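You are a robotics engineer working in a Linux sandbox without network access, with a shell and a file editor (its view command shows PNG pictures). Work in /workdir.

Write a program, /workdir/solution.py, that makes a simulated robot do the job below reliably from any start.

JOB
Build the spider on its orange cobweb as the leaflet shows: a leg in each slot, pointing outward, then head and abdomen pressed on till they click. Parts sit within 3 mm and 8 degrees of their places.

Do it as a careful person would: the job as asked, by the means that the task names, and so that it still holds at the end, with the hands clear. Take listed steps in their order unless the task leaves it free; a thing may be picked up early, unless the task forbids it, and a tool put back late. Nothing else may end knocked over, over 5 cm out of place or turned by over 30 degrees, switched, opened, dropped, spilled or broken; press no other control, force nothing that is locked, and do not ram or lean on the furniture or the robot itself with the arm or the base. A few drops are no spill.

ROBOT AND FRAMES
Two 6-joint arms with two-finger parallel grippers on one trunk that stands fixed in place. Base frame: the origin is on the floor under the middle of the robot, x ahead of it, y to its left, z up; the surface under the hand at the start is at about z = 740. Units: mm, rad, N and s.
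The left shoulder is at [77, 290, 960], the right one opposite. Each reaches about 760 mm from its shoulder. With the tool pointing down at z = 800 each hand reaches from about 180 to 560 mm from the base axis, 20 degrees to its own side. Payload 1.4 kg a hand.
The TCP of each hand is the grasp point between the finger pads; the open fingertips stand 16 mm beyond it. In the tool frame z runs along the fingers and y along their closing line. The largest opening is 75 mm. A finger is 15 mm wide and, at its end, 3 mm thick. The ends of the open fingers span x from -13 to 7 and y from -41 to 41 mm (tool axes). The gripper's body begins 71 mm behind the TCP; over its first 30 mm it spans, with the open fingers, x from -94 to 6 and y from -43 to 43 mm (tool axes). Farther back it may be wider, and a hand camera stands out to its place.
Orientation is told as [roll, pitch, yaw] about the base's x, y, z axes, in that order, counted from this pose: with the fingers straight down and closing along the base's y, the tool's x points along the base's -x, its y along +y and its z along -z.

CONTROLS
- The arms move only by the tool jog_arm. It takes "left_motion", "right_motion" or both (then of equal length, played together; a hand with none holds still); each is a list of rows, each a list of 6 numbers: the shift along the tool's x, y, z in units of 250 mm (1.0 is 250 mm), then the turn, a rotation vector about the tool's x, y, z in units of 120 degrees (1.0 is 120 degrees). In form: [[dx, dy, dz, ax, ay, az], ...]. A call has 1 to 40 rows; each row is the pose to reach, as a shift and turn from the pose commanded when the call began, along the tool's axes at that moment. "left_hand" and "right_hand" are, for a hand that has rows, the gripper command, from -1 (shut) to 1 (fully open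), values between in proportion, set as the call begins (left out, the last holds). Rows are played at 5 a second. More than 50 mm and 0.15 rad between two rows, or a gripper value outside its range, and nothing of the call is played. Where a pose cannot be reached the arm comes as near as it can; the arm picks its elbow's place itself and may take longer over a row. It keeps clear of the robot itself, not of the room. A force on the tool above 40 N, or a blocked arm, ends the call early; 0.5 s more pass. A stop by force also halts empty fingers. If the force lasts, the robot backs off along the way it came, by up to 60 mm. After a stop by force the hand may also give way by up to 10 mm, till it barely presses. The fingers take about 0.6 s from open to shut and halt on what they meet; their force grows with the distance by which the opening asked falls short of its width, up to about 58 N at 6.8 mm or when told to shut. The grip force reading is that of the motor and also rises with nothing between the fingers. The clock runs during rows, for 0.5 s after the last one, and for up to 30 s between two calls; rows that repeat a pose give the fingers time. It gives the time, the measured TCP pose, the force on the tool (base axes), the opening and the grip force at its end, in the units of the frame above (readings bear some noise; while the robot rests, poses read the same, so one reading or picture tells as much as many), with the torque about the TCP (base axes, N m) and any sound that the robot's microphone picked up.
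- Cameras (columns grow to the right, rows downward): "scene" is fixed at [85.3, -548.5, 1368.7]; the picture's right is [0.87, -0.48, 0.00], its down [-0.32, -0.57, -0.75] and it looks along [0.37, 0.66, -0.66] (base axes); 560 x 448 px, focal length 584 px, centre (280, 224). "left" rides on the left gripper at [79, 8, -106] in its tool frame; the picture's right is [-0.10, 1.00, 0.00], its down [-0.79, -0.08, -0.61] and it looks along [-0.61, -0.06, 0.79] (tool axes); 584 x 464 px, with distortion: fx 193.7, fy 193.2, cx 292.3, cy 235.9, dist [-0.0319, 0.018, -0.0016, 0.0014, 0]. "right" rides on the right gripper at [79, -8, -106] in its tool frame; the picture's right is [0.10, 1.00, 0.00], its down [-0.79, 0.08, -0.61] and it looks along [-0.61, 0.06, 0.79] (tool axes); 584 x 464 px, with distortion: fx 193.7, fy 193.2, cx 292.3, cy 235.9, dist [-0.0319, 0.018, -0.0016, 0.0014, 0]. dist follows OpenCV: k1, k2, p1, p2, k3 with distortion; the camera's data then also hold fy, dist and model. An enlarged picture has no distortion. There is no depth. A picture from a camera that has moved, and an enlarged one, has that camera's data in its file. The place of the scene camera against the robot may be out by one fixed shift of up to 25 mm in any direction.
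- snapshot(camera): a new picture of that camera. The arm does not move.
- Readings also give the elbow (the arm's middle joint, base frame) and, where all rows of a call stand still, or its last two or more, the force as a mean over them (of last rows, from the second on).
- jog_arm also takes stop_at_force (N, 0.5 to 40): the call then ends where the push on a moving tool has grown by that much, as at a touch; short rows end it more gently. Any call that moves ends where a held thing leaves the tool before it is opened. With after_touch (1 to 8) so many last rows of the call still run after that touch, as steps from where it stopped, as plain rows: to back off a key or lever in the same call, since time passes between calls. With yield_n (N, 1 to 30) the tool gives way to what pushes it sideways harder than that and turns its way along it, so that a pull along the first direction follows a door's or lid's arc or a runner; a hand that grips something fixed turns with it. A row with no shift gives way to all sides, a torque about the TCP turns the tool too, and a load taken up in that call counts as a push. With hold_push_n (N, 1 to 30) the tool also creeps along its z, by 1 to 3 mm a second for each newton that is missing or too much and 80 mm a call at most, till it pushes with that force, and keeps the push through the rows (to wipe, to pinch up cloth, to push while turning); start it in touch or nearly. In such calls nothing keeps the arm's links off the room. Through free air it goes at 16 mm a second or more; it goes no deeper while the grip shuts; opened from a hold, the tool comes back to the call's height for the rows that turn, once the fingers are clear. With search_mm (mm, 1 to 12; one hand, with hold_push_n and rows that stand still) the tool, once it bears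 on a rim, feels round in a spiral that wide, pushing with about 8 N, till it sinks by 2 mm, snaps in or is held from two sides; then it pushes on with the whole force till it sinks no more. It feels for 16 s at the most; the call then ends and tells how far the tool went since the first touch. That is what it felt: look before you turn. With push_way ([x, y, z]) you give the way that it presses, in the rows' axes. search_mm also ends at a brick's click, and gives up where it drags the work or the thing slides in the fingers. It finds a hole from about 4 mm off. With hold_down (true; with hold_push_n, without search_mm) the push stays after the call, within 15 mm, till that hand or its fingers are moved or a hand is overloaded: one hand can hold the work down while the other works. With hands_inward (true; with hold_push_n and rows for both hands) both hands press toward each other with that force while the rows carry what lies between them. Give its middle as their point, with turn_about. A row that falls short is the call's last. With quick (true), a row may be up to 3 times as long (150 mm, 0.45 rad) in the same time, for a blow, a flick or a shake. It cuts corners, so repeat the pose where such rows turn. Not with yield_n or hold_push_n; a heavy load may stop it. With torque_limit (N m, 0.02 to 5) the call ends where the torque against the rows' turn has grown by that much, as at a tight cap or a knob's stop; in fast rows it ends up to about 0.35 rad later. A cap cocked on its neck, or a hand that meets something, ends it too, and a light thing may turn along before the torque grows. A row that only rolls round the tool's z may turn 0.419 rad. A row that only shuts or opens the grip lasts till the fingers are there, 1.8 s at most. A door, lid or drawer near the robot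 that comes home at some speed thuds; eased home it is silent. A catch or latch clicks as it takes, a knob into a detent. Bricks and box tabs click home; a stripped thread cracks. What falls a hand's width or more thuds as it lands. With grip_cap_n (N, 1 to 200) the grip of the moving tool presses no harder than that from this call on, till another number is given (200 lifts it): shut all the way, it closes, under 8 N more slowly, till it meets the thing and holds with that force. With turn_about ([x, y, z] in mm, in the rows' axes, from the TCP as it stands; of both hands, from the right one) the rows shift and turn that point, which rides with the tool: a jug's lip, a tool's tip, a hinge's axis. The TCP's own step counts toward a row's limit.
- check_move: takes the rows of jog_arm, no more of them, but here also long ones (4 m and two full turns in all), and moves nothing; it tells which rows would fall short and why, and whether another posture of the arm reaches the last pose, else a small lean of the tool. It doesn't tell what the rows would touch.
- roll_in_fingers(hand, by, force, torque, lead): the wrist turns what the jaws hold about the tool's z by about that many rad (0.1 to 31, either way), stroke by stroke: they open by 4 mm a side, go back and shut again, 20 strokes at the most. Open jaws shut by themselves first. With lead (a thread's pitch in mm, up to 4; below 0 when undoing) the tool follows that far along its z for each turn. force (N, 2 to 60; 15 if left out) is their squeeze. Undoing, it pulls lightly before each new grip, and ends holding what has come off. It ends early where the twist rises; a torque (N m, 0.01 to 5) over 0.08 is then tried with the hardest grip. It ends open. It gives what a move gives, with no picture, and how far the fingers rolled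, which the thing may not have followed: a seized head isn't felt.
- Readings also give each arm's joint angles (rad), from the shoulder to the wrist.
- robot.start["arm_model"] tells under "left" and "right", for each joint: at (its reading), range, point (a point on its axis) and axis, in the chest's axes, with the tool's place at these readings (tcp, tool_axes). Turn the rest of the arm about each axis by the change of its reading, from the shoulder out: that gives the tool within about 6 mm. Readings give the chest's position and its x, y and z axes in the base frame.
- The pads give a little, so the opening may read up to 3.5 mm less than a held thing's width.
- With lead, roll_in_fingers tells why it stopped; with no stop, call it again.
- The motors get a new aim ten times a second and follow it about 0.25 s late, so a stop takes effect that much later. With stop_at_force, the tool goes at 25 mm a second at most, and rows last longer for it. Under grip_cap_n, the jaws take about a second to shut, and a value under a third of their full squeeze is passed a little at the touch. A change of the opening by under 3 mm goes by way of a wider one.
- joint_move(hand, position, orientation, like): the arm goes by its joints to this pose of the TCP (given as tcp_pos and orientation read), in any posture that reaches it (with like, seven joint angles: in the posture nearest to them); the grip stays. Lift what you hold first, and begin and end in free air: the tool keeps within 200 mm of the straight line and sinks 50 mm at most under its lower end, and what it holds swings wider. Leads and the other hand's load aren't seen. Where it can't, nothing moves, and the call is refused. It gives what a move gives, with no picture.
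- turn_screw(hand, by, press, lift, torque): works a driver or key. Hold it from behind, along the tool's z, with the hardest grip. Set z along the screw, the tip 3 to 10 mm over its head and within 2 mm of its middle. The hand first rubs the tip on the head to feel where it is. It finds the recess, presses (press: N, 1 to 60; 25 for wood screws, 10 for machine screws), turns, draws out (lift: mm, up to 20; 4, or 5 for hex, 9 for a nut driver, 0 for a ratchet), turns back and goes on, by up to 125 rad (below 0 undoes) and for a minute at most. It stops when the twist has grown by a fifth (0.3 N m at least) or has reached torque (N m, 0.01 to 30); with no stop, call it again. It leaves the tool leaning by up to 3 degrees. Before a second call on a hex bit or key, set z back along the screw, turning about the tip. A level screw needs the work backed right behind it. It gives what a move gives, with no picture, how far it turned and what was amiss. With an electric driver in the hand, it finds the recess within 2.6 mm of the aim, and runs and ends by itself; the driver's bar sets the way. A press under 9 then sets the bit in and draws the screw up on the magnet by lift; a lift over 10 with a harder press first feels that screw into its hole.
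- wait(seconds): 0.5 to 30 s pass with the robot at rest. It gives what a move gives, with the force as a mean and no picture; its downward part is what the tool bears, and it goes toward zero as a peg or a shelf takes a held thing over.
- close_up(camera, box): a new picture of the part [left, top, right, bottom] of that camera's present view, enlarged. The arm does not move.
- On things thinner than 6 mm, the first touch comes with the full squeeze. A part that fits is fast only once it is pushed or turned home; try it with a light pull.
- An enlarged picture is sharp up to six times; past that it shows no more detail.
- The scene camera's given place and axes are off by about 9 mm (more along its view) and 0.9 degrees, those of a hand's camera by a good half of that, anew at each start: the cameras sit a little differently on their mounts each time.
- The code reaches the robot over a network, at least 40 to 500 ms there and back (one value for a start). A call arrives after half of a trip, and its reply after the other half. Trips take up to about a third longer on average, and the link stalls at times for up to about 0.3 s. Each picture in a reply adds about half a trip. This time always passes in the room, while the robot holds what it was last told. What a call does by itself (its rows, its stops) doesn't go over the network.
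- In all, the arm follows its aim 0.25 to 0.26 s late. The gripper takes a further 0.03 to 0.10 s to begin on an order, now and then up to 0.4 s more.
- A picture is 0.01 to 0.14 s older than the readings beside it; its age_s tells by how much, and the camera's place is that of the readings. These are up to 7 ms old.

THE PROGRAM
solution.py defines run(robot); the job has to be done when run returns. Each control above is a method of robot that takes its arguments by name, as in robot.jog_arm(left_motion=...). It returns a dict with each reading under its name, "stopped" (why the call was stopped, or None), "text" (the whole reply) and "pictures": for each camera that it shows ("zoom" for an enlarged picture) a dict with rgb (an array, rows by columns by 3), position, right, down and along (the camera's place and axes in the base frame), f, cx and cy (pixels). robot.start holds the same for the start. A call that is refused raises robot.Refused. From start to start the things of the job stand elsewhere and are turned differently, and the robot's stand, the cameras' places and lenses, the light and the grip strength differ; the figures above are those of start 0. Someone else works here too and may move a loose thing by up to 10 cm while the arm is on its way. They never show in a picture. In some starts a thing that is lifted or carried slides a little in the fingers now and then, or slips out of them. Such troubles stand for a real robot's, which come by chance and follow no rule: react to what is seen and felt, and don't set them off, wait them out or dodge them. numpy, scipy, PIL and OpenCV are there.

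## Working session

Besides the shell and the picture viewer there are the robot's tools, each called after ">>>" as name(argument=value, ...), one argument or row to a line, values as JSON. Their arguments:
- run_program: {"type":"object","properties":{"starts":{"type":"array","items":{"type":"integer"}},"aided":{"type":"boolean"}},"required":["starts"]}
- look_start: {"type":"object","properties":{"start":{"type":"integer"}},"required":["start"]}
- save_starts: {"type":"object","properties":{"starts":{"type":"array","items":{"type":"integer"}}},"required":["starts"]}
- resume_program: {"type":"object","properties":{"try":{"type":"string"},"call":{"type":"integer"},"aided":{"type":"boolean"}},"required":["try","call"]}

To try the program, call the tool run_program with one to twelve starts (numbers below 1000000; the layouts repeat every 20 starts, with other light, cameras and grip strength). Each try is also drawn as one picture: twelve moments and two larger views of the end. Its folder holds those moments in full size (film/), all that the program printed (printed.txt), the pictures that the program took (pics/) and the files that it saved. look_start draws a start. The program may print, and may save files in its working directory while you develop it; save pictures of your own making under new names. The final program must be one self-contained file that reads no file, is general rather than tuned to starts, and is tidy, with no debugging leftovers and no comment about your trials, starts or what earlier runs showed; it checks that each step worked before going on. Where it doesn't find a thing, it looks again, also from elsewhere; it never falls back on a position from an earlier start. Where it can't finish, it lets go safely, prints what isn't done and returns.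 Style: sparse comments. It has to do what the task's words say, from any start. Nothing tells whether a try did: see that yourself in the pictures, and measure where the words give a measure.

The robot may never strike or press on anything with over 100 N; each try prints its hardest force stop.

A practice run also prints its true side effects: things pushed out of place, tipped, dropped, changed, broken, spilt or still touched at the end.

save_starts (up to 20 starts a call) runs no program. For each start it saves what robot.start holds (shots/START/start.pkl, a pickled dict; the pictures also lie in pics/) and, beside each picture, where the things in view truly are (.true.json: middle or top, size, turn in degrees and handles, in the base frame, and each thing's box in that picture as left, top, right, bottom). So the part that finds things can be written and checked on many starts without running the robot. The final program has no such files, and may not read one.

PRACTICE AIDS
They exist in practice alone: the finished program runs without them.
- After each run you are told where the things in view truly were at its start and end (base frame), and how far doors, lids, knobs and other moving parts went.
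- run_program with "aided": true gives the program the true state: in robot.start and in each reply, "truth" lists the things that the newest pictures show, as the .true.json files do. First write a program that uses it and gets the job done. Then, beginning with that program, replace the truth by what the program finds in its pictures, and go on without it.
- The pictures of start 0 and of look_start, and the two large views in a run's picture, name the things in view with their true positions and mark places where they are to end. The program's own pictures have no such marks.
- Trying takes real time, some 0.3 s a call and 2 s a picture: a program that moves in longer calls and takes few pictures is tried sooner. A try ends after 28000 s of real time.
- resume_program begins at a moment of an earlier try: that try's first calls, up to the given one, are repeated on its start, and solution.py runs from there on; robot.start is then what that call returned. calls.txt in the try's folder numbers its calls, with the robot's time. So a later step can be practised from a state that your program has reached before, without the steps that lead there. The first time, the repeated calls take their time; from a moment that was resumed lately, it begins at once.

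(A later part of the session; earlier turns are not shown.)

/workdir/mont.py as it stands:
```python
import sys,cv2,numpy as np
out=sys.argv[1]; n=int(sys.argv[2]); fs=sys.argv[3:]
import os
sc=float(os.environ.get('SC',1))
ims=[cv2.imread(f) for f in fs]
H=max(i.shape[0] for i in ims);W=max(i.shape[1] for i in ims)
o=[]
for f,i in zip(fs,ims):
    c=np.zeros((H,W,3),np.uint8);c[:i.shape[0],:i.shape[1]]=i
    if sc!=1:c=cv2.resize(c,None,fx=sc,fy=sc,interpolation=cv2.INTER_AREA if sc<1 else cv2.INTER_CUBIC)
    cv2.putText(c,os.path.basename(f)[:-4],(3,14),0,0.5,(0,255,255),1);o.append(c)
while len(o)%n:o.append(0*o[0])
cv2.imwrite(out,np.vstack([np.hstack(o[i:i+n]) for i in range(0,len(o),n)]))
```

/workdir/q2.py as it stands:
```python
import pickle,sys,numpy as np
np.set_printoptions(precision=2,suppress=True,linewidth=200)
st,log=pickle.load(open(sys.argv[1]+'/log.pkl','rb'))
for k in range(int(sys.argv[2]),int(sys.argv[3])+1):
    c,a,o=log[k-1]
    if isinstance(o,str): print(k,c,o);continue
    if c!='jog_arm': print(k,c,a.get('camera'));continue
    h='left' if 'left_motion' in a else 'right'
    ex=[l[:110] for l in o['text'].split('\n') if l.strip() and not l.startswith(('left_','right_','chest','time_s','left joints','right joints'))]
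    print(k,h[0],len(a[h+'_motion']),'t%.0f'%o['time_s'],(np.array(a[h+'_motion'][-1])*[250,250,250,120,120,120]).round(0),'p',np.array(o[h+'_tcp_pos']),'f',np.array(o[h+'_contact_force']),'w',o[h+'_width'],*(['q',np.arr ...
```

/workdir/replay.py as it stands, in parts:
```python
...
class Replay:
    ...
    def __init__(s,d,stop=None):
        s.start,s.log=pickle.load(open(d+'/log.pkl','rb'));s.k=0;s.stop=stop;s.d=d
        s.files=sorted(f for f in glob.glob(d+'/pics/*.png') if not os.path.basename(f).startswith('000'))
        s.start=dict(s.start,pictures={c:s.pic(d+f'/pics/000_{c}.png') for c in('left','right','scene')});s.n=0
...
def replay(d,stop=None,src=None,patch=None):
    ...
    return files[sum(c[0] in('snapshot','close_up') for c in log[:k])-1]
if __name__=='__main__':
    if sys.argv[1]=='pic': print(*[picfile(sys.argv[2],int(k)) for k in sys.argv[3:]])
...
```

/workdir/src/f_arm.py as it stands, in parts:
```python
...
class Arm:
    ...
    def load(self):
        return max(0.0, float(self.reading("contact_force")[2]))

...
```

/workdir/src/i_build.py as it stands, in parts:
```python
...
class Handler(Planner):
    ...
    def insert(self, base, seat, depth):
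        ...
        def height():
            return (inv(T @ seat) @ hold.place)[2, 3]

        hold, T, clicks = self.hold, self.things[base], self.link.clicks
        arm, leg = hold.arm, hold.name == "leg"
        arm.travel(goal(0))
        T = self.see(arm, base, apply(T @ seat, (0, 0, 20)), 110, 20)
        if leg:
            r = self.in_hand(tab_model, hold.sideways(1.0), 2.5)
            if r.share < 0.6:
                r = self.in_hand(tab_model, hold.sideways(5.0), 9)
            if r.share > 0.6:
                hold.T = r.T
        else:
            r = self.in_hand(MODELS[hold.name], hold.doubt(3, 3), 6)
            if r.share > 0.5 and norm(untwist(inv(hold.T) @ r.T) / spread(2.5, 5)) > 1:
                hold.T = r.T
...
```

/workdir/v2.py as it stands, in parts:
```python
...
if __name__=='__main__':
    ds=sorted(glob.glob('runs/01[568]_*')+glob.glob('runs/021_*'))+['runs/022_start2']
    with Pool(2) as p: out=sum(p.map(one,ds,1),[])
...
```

```bash
cd /workdir; cat > ev.sh <<'E'
#!/bin/sh
# ev.sh RUN a b : events
grep -vE "^#[0-9]+ (rack|web 0.[6-9]|web 1|leg shows|aimed|inspect|LEG|held)" $1/said.txt | awk -F'[# ]' -v a=${2:-0} -v b=${3:-9999} '$2>=a && $2<=b' | sed -E 's/([0-9]\.[0-9]{2})[0-9]+/\1/g; s/ +/ /g' | cut -c1-110
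E
chmod +x ev.sh; for s in 6 7; do grep -n "LET FALL" runs/023_start$s/said.txt; done; ./ev.sh runs/023_start6 150 | grep -vE "in hand 0.[6-9].* [67]\.[0-9]$" | head -120
```

```text
114:#193 LET FALL leg (458.9 -34.7 21.6 y-74.1 t0.1)
140:#230 LET FALL leg (469.9 -25.2 21.9 y-41.5 t0.3)
59:#106 LET FALL leg (552.8 109.3 94.3 y73.0 t6.2)
166:#277 LET FALL leg (499.1 -126.7 90.7 y-41.6 t0.4)
#150 in hand 0.57 45 [ 0.31 0.13 0.14 -0.02 -0. -0. ] 7.0
#150 in hand 0.58 46 [ 2.81 -0.41 1.51 -0.02 0.01 0.01] 7.0
#156 DOWN [-0.6 -0.64 0.3 0.18 0.4 -0.13] [ 4.4 -5.3 6.9] False
#168 INTO web 5
#176 DOWN [ 0.63 -0.85 -0.04 0.05 -0.1 -0.04] [ 4.3 -2.8 7.3] False
#188 INTO web 6
#193 LET FALL leg (458.9 -34.7 21.6 y-74.1 t0.1)
#195 TROUBLE injected
#195 DROPPED leg
#225 INTO web 7
#230 LET FALL leg (469.9 -25.2 21.9 y-41.5 t0.3)
#232 TROUBLE injected
#233 INTO web 7
#243 DOWN [-0.37 0.42 16.27 0.05 0.15 0.03] [3.1 0.2 6.5] False
#243 along 10.76
#250 DOWN [ 1.12 -0.19 9.93 0.19 -0. -0.25] [7.1 1.7 6. ] False
#254 DOWN [-1.38 -0.07 10.4 0.21 0.12 0.22] [6.2 1.5 7.8] False
#258 DOWN [ 0.84 0.06 10.11 0.13 0. -0.22] [6.7 1.8 7.3] False
#262 DOWN [-0.47 -0.35 10.46 0.08 0.06 0.23] [7.7 2.6 6.1] False
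#268 DOWN [-0.01 0.63 10.42 -0.04 -0.01 -0.23] [6.9 1.9 5.6] False
#272 DOWN [ 0.6 -0.57 9.85 0.17 0.14 -0.15] [-4.4 -4. 4.6] False
#277 DOWN [-2.76 -0.18 10.71 0.19 0.03 0.09] [5. 1.2 6.7] False
#281 DOWN [ 2.1 -0.22 10.33 0.29 0.06 0.09] [-4.8 -2.9 6.1] False
#282 TROUBLE the leg would not go in
#283 INTO web 7
#291 DOWN [-0.5 0.29 23.53 0.55 0.53 0.02] [-3. -3. 6.9] False
#291 TROUBLE something is in the way of the leg
#292 ASIDE stray (582.0 -123.8 -5.7 y61.3 t25.6) True
#295 set down (584.0 -124.9 6.9 y61.0 t26.9) 5.2 7.1
#318 FOUND (579.5 -92.0 3.6 y65.3 t89.1)
#318 STRAY right any 0.37 24.32 [0. 0. 0.]
#321 stray 0.88 121 [ 1.38 1.71 0.8 -0.59 -0.26 -0.77]
#322 reached [-6.35 0.41 -5.42 0. -0.83 0.32] 11.5
#323 TROUBLE the grip on the stray reads 0 mm
#346 FOUND (589.0 -84.0 3.7 y64.7 t89.2)
#346 STRAY right any 0.38 24.27 [0. 0. 0.]
#349 stray 0.89 123 [ 1.39 1.65 1.17 -0.39 -0.27 -0.84]
#350 reached [-0.65 0.61 -1.45 0.02 0.35 0.25] 3.9
#353 ASIDE stray (592.6 -83.4 5.3 y160.0 t90.0) False
#356 set down (592.8 -83.7 1.9 y159.9 t90.2) 5.4 6.6
#359 STRAY right any 0.41 0.19 [0. 0. 0.]
#362 stray 0.91 127 [ 1.66 -1.88 -4.49 -0.93 -0.53 -1.03]
#363 reached [-0.32 0.35 -4.69 0.01 0.08 0.32] 7.2
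#364 TROUBLE the grip on the stray reads 0 mm
#387 FOUND (557.1 -101.5 3.5 y159.8 t89.8)
#387 STRAY right right 0.70 9.67 [0. 0. 0.]
#390 stray 0.94 133 [ 1.41 -0.05 0.73 0.84 -0.01 -0.27]
#391 reached [-0.17 -0.15 -0.01 -0. -0.26 -0.4 ] 1.2
#400 taker sees 0.38 [-2.59 1.07 1.17 -0.88 1.17 -0.59]
#406 INTO web 7
#417 DOWN [-1.69 -0.19 3.01 -0.03 0.26 0.08] [ 5.4 -4.3 6.7] False
#418 MORE 2.12 9.4
#429 PART head right 0.95 10
#432 head 0.05 6 [-24.35 -6.09 0.09 0.01 -0. -72.01]
#432 TROUBLE the head is not where it was
#437 PART head right 0.95 10
#441 head 0.69 117 [ 0.4 -1.99 1.21 0.59 0.13 0.14]
#445 in hand 0.88 90 [-0.19 0.04 -0.93 -0.49 0.38 -0.32] 45.7
#447 in hand 0.94 95 [-0.39 0.08 -0.61 -0.26 0.19 -1.23] 45.7
#456 DOWN [ 0.34 -0.35 6.49 -0.06 0.05 0.01] [1.6 2.1 5. ] False
#457 MORE 2.01 12.0
#458 PRESS 18 [ 0.34 -1.26 -1.57 0.1 0.12 0.03] [-0.1 -0.5 17.2] True
#462 CHECK 0.69 [-0.4 0.51 0.7 1.84 -0.12 0.32]
#462 PART abdomen left 0.92 15
#466 abdomen 0.85 135 [10.17 6.38 -1.15 0.24 -0.1 -1.93]
#470 in hand 0.73 103 [-0.12 -0.79 0.12 -0.46 -0.46 1.08] 48.2
#472 in hand 0.84 116 [-0.1 -0.06 -0.09 -0.28 0.51 -1.25] 48.2
#478 DOWN [ 0.12 -2.07 -0.08 -0.32 -0.15 -0.16] [ 3.5 -2.4 6.2] True
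#482 CHECK 0.88 [ 0.28 -0.17 -0.63 0.47 -0.03 -1.3 ]
```

```bash
cd /workdir; awk -F'[# ]' '$2>=225 && $2<=292' runs/023_start6/said.txt | grep -E "in hand|held|aimed" | head -8;  awk -F'[# ]' '$2>=283 && $2<=292' runs/023_start6/said.txt; SC=0.7 python3 mont.py pics/a.png 4 $(python3 replay.py pic runs/023_start6 227 229 235 237 239 245 285 289)
```

```text
#227 in hand 0.87 64 [0.17 0.08 0.06 0.03 0.01 0.03] 7.0
#235 in hand 0.69 52 [ 0.85 -0.27  0.35 -0.01  0.   -0.  ] 7.1
#242 aimed (0, 0) [-0.02  0.32 16.57  0.05  0.15  0.03]
#249 aimed (0, 0) [ 1.57  0.26 14.42  0.   -0.22 -0.12]
#253 aimed (-1, 0) [-0.57 -0.45 12.79 -0.08  0.09  0.25]
#257 aimed (1, 0) [ 1.29 -0.26 13.8  -0.06 -0.21 -0.21]
#261 aimed (0, 0) [-0.09 -0.52 14.36 -0.09  0.14  0.25]
#267 aimed (0, 1) [ 0.27  0.52 15.41 -0.17 -0.17 -0.22]
#283 INTO web 7
#285 web 0.72 220 [-1.46 -0.91  0.43  0.15  0.11 -0.01]
#285 in hand 0.71 53 [-0.26  0.22 -0.1  -0.02  0.    0.01] 7.1
#287 web 0.83 175 [-0.37 -0.57 -0.69  0.02 -0.07 -0.01]
#289 web 0.91 122 [-0.64 -0.32 -1.5   0.09 -0.18  0.01]
#290 aimed (0, 0) [ 0.12 -0.1  22.55  0.46  0.77 -0.19]
#291 DOWN [-0.5   0.29 23.53  0.55  0.53  0.02] [-3.  -3.   6.9] False
#291 TROUBLE something is in the way of the leg
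#292 ASIDE stray (582.0 -123.8 -5.7 y61.3 t25.6) True
```

View /workdir/pics/a.png

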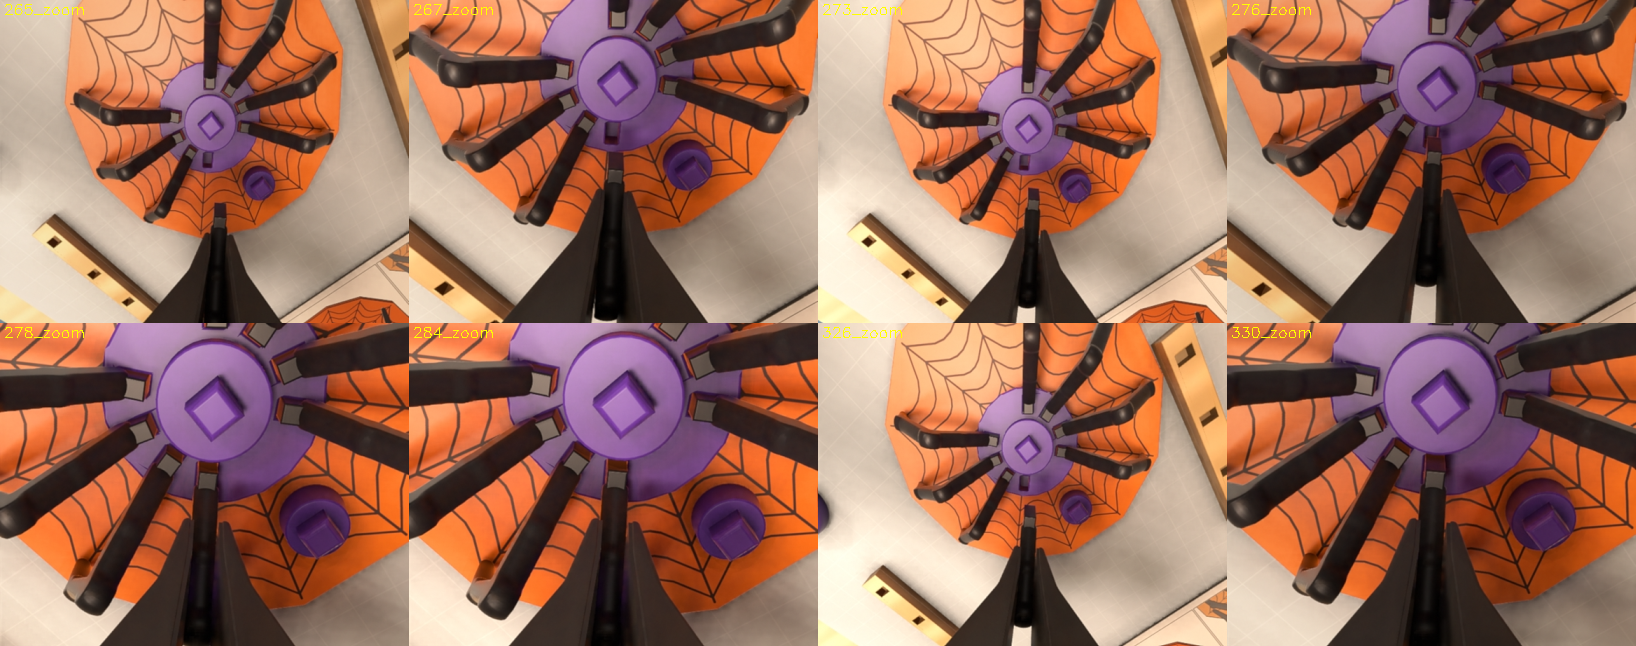

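```bash
cd /workdir; rm -f sees.pkl; cat > v8.py <<'E'
"""harvest in-hand fits of legs"""
import sys,glob,pickle,numpy as np,io,contextlib,os
from replay import *
from multiprocessing import Pool
def one(d):
    got={}
    def patch(G):
        f=G['search']
        def g(view,model,T,sigma,mm,*a,**k):
            fr=sys._getframe(1)
            if model is G['tab_model']:
                me=fr.f_locals['self'];key=id(me.hold)
                if key not in got or 'TROUBLE' in ' '.join(G['SAID'][-4:]): got[key if key not in got else len(G['LOG'])]=(d,len(G['LOG']),view.__dict__|{'rgb':view.rgb.astype(np.float16)},T,me.hold.arm.mount,me.hold.arm.tool);KEEP.append(me.hold)
            return f(view,model,T,sigma,mm,*a,**k)
        G['search']=g;KEEP=[]
    st,log=pickle.load(open(d+'/log.pkl','rb'))
    with contextlib.redirect_stdout(io.StringIO()): replay(d,patch=patch,stop=300)
    return list(got.values())
if __name__=='__main__':
    ds=['runs/016_start30','runs/016_start34','runs/016_start35','runs/016_start22','runs/016_start24','runs/016_start27','runs/016_start28','runs/016_start29','runs/016_start31','runs/016_start33']+sorted(glob.glob('runs/018_*')+glob.glob('runs/021_*'))+['runs/023_start%d'%k for k in (5,6,7,9)]
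    with Pool(2) as p: out=sum(p.map(one,ds,1),[])
    pickle.dump(out,open('tabs.pkl','wb'));print(len(out))
E
(OMP_NUM_THREADS=1 python3 v8.py > v8.txt 2>&1 &) ; ./ev.sh runs/023_start8 90 | grep -vE "in hand 0.[6-9].* [67]\.[0-9]$|DOWN \[ ?[-0-9.]+ [-0-9.]+ -?[012]\.|^#[0-9]+ INTO" | head -90;  ./ev.sh runs/023_start9 90 330| grep -vE "in hand 0.[6-9].* [67]\.[0-9]$|DOWN \[ ?[-0-9.]+ [-0-9.]+ -?[012]\.|^#[0-9]+ INTO" | head -30
```

```text
#110 FOUND (595.0 -189.4 3.9 y142.6 t90.1)
#110 STRAY right any 0.75 0.11 [0. 0. 0.]
#113 stray 0.90 124 [ 3.87 1.25 -1.1 -0.43 0.03 -0.95]
#114 reached [-1.94 -0.51 -0.81 -0.2 -0.27 0.21] 2.7
#117 ASIDE stray (316.0 -155.5 5.3 y0.0 t90.0) False
#120 set down (315.9 -154.7 3.3 y-0.4 t89.9) 5.8 7.0
#123 STRAY right right 0.80 10.06 [0. 0. 0.]
#126 stray 0.90 129 [-1.3 1.33 -0.08 3.52 0.27 0.7 ]
#127 reached [ 0.45 -0.42 -1.71 -0.08 -0.09 -0.05] 1.3
#132 in hand 0.84 96 [-0.55 0.94 2.29 1.53 -0.04 -0.23] 5.2
#136 taker sees 0.52 [ 1.45 -4.2 -4.43 -5.17 0.46 0.12]
#231 in hand 1.00 67 [ 0.09 -0.12 0.02 -0.03 0.04 -0.01] 7.3
#287 LET FALL leg (471.4 45.2 93.7 y1.0 t2.3)
#289 TROUBLE injected
#289 DROPPED leg
#310 FOUND (521.1 24.1 6.9 y159.7 t89.8)
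#310 STRAY left any 0.30 25.05 [0. 0. 0.]
#314 stray 0.55 79 [0.12 0.23 2.49 1.62 1.9 0.49]
#315 reached [-1.91 0.18 -6.61 -0.03 -0.29 0.34] 11.0
#316 TROUBLE the grip on the stray reads 0 mm
#338 FOUND (526.4 10.5 7.4 y175.0 t90.8)
#338 STRAY right any 0.87 25.45 [0. 0. 0.]
#341 stray 0.53 74 [ 0.52 2.42 -2.78 1.41 0.47 0.97]
#342 reached [-6.49 -2.02 -6.49 -0.17 -0.75 -0.45] 11.4
#343 TROUBLE the grip on the stray reads 0 mm
#366 FOUND (533.0 12.9 7.5 y178.7 t90.5)
#366 STRAY right any 0.87 25.22 [0. 0. 0.]
#369 stray 0.52 73 [-1.02 0.67 -3.34 1. 0.34 -0.2 ]
#370 reached [-2.09 -0.98 -1.06 -0.35 -0.04 -0.35] 3.4
#373 ASIDE stray (541.6 -256.8 5.3 y40.0 t90.0) False
#376 set down (541.8 -256.4 2.6 y39.8 t90.2) 4.5 7.7
#379 STRAY right right 0.52 10.17 [0. 0. 0.]
#382 stray 0.94 132 [-2.29 -0.87 -0.64 0.84 0.61 0.58]
#383 reached [-0.94 -1.25 0.19 0.24 -0.42 0.13] 1.5
#388 in hand 0.67 73 [-0.22 0.45 0.75 1.46 0.28 -0.27] 5.4
#392 taker sees 0.65 [-1.08 -5.77 -9.12 -2.21 0.54 -0.63]
#406 DOWN [-0.31 -0.5 5.34 -0.01 -0.13 0.18] [ 4. -2.7 6.4] False
#407 MORE 4.54 10.3
#407 along 6.00
#414 DOWN [-1.78 -0.18 5.92 0.03 0.19 -0.04] [ 4.7 -2.9 6.2] False
#415 MORE 5.31 11.3
#415 along 6.78
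#420 DOWN [-2.3 -0.37 8.26 -0.23 0.03 0.05] [ 5. -3.2 6.8] False
#421 MORE 7.27 10.0
#421 along 8.73
#425 DOWN [ 0.19 -0.08 9.96 -0.29 -0.08 0.04] [ 3.1 -2.1 5.7] False
#430 DOWN [-1.18 -0.12 9. -0.02 0.03 0.06] [ 2.4 -3. 6.6] False
#431 MORE 8.30 8.9
#431 along 9.77
#438 DOWN [-9.03 2.35 11.01 0.11 1.85 -0.12] [-5.1 2.7 4.8] False
#439 TROUBLE the left arm fell short: out of reach
#442 web 0.12 24 [-13.09 -8.54 -10.88 -0.12 -1.46 1.19]
#442 TROUBLE the web is not where it was
#447 in hand 0.57 47 [-0.14 0.38 -0.16 0. -0. -0.01] 6.7
#447 in hand 0.55 45 [-0.15 0.39 -0.17 0. -0. -0.01] 6.7
#456 DOWN [ 4.29 -0.52 19.6 0.08 -0.54 -0.27] [-2.3 2.9 5.8] False
#456 TROUBLE something is in the way of the leg
#457 TROUBLE the left arm fell short: out of reach
#457 ASIDE stray (594.1 41.9 14.5 y36.6 t29.0) True
#460 set down (594.5 39.1 32.4 y36.5 t30.2) 7.6 6.7
#482 FOUND (604.5 57.8 3.4 y21.4 t89.4)
#482 STRAY left any 0.31 24.62 [0. 0. 0.]
#486 stray 0.77 107 [-2.58 -0.41 -2.15 -0.36 0.58 -0.43]
#487 reached [-5.3 0.35 -5.24 -0.11 -0.44 0.04] 10.6
#488 TROUBLE the grip on the stray reads 0 mm
#510 FOUND (613.8 55.6 3.4 y21.1 t89.3)
#510 TROUBLE found no way to take the fallen leg
#530 FOUND (613.9 55.8 3.4 y21.5 t88.9)
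#530 TROUBLE found no way to take the fallen leg
#550 FOUND (614.0 55.7 3.4 y21.2 t89.2)
#550 TROUBLE found no way to take the fallen leg
#570 FOUND (614.2 55.5 3.1 y21.2 t89.2)
#570 TROUBLE found no way to take the fallen leg
#590 FOUND (614.1 55.8 3.4 y21.3 t89.1)
#590 TROUBLE found no way to take the fallen leg
#610 FOUND (614.1 55.9 3.4 y21.2 t89.2)
#610 TROUBLE found no way to take the fallen leg
#630 FOUND (614.1 55.9 3.5 y21.2 t89.3)
#630 TROUBLE found no way to take the fallen leg
#650 FOUND (614.3 55.5 3.1 y21.2 t89.2)
#650 TROUBLE found no way to take the fallen leg
#670 FOUND (614.1 55.8 3.4 y21.2 t89.2)
#670 TROUBLE found no way to take the fallen leg
#132 LET FALL leg (475.7 -7.6 21.5 y32.6 t0.2)
#134 TROUBLE injected
#134 DROPPED leg
#156 FOUND (506.8 11.7 41.6 y31.7 t11.7)
#156 STRAY right hip 0.96 13.31 [0. 0. 0.]
#159 stray 0.77 69 [ 3.8 2.25 -3.03 1.25 2.84 1.3 ]
#160 TROUBLE the right arm fell short: out of reach
#181 FOUND (506.9 11.7 42.1 y31.8 t11.8)
#181 STRAY left hip 0.96 13.23 [0. 0. 0.]
#185 stray 0.78 75 [ 5.27 -1.96 -3.78 -1.14 2.73 -1.44]
#186 reached [-0.98 -0.31 0.03 -0.3 -0.37 -0.55] 1.6
#197 DOWN [-0.07 0.44 14.78 -0.12 0.11 0. ] [ 4.7 -2.6 5.7] False
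#197 along 10.77
#202 DOWN [ 0.57 -0.5 9.64 0.22 -0.15 -0.07] [ 7. -5. 7.] False
#207 DOWN [-0.37 -0.62 9.59 0.12 -0.19 -0.03] [ 0.6 -0.8 5.6] False
#211 DOWN [ 0.43 -0.52 9.72 0.11 0.1 -0.18] [ 3.7 -0.7 5.8] False
#216 DOWN [ 0.12 -0.31 8.99 0.05 0.14 -0.23] [ 4.5 -3.6 7.3] False
#217 MORE 8.52 10.4
#217 along 9.85
#221 DOWN [ 0.34 0.93 10.75 0.1 -0.09 -0.26] [ 4.1 -2.3 7.9] False
#226 DOWN [ 0.3 -1.07 11.03 0.28 0.06 0.24] [ 6.1 -3.4 7.3] False
#230 DOWN [-1.82 -1.25 11.37 -0.19 -0.11 0.29] [-0.4 -0.2 6.8] False
#234 DOWN [ 2.34 -1.85 11.39 -0.04 -0.01 -0.27] [ 5.1 -3.4 6.3] False
#235 TROUBLE the leg would not go in
#244 DOWN [-0.03 -0.69 11.45 -0.29 0.14 -0.09] [ 3.7 -5. 7.3] False
#248 DOWN [ 0.45 0.39 10.65 -0.11 -0.32 0.1 ] [ 4.2 -4.3 7.1] False
#254 DOWN [-0.91 1.39 10.91 0.21 -0.17 -0.04] [ 2.5 -2.5 6.8] False
#258 DOWN [ 0.85 0.8 10.5 0.01 -0.07 0.12] [ 4.6 -3.8 7.8] False
#264 DOWN [-0.04 0.19 11.06 -0.01 -0.06 -0.02] [ 3.9 -3.5 6.7] False
#270 DOWN [-0.8 2.28 10.91 -0.11 -0.19 -0.03] [ 3.9 -4.1 6.4] False
```

```bash
cd /workdir; python3 q2.py runs/023_start8 388 399 | cut -c1-60; SC=0.75 python3 mont.py pics/a.png 4 $(python3 replay.py pic runs/023_start8 390 392 397 401)  $(python3 replay.py pic runs/023_start6 398 400 405 408)
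```

```text
388 close_up right
389 l 22 t928 [-118. -298.   99.   45.  -32.   -8.] p [359. 
390 close_up left
391 l 7 t931 [   2. -103.   -3.   -0.   -0.    0.] p [353.6 
392 close_up left
393 l 10 t935 [-2. -1. 61. -0. -0.  0.] p [385.3 -15.7 905.1
394 l 4 t937 [-0. -0. -0.  0.  0.  0.] p [387.3 -18.2 909.4]
395 r 4 t939 [-0.  0.  0.  0. -0.  0.] p [438.9 -40.2 923.5]
396 r 7 t941 [  1.  -0. -50.  -0.   0.   0.] p [430.3 -67.1 
397 close_up right
398 r 29 t948 [-135. -278. -203.   35.   -6.  -59.] p [ 250.
399 l 14 t952 [-83.  49.  46. -32.  27.  39.] p [481.2  18.1
```

View /workdir/pics/a.png

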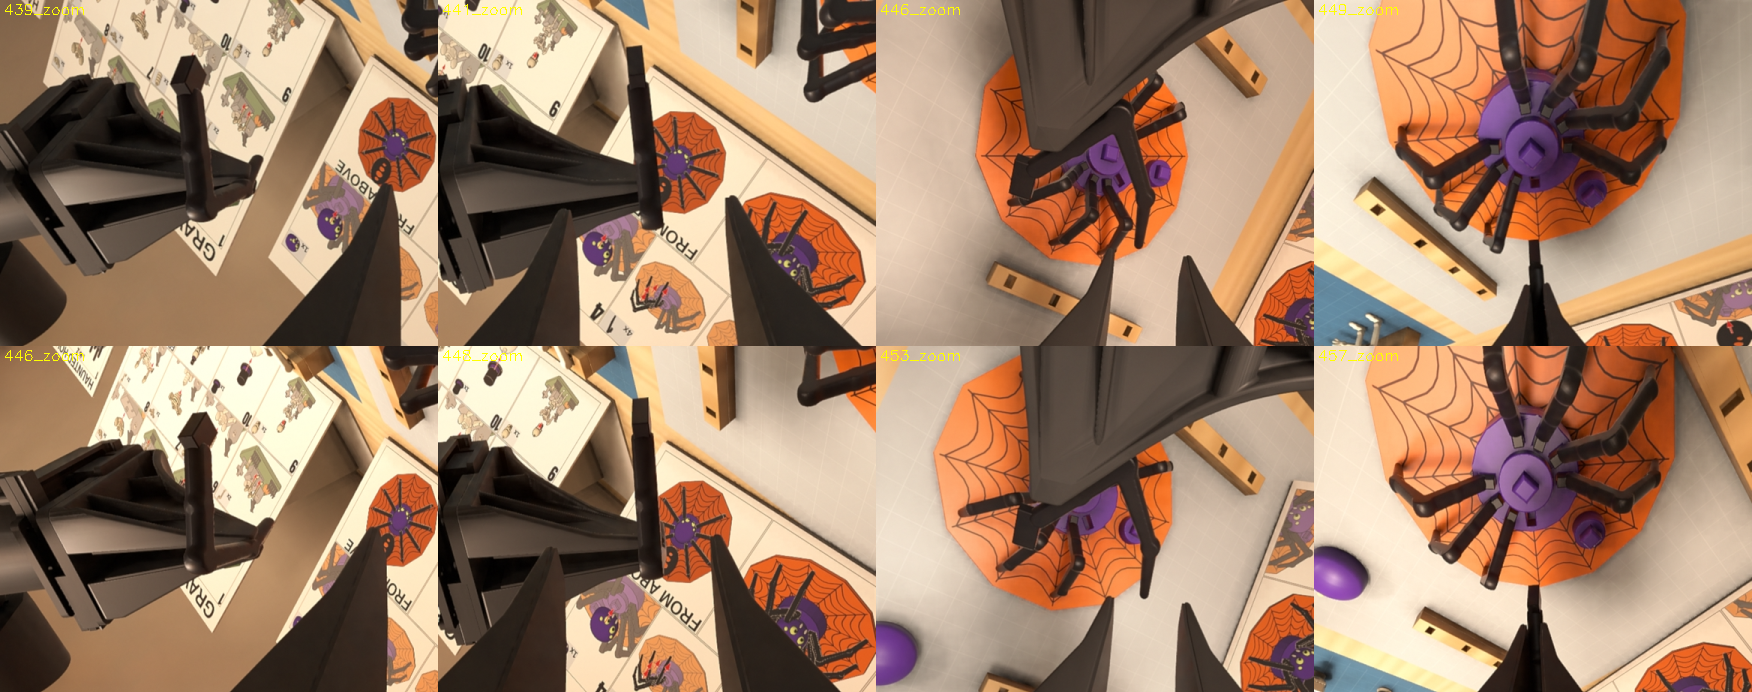

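```bash
cd /workdir; python3 q2.py runs/023_start9 157 161 q| cut -c1-330; python3 q2.py runs/023_start8 432 440 | cut -c1-200;  python3 q2.py runs/023_start8 455 458 | cut -c1-200; cat v8.txt
```

```text
157 r 8 t353 [-75.  32. 118.  -3.  13.  -8.] p [469.3  -5.5 882.1] f [-9.6 -7.6 -1.7] w 19.8 q [0.64 0.99 0.   0.73 1.19 1.63 0.08]
158 r 4 t355 [ 5.  1. 23.  0.  2. -0.] p [470.2  -4.9 860.5] f [-6.3 -4.3 -0.3] w 19.8 q [0.63 1.06 0.   0.69 1.2  1.62 0.08]
159 close_up right
160 r 8 t357 [-7.  4. 57. -2.  3. -1.] p [473.5  -2.9 841.6] f [0.4 1.5 0. ] w 19.8 q [0.63 1.29 0.   0.32 1.4  1.6  0.06] right hand out of reach, approached as far as the arm can: row 3 (row 3: the arm can't take that pose from thi
161 r 6 t359 [ -5.  -1. -38.  -1. -14.   0.] p [476.   -1.8 879.2] f [-2.7 -1.6 -2.3] w 19.8 q [0.62 0.79 0.   1.13 0.82 1.59 0.06]
432 l 5 t1008 [ -5.  -0. -13.  -0.  -0.   0.] p [501.1   6.9 801.8] f [-1.1  0.1  0.6] w 6.7
433 close_up left
434 l 3 t1010 [-5.  1.  4.  0.  0.  0.] p [504.5   6.  796.1] f [ 4.5 -4.1  0.8] w 6.7
435 l 2 t1011 [-1. -0. -1.  0. -0. -0.] p [515.1  -0.8 807.2] f [ 3.2 -2.1  8.3] w 6.7
436 l 5 t1014 [13.  1.  5. -0.  3. -0.] p [512.4   1.1 802.9] f [ 0.5  0.7 11.2] w 6.7
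437 l 4 t1015 [ 8.  1.  1. -0.  2. -0.] p [513.5   0.7 804.3] f [-2.4  1.3 13.5] w 6.7
438 l 11 t1018 [ 0.  0.  0. -0. -0. -0.] p [499.6   9.8 796.4] f [-5.1  2.7  4.8] w 6.7
439 l 5 t1020 [  5.  -1. -13.  -0.   2.  -0.] p [491.5  14.7 800.2] f [ 4.1 -3.6  0.8] w 6.7 left hand out of reach, approached as far as the arm can: row 4 (row 4: the arm can't take that pose from t
440 l 10 t1023 [-12.  -0. -77.   2. -16.  -0.] p [487.9  17.8 874. ] f [-2.7  2.4  0.2] w 6.7
455 l 4 t1047 [ 8. -2.  1.  0.  2. -0.] p [470.6  28.5 799.4] f [ 2.3  2.3 20.5] w 6.7
456 l 11 t1050 [-0.  0.  0. -0.  0.  0.] p [468.   27.9 802.5] f [-2.3  2.9  5.8] w 6.7
457 l 10 t1053 [-18.   0. -78.   0.  -0.  -0.] p [455.8  31.9 875.6] f [-4.1  2.5 -0.8] w 6.7
458 l 21 t1059 [-97. 103.   8.  17. -10. -69.] p [588.9  79.2 875.7] f [ 6.5 -1.6  1.7] w 6.7
```

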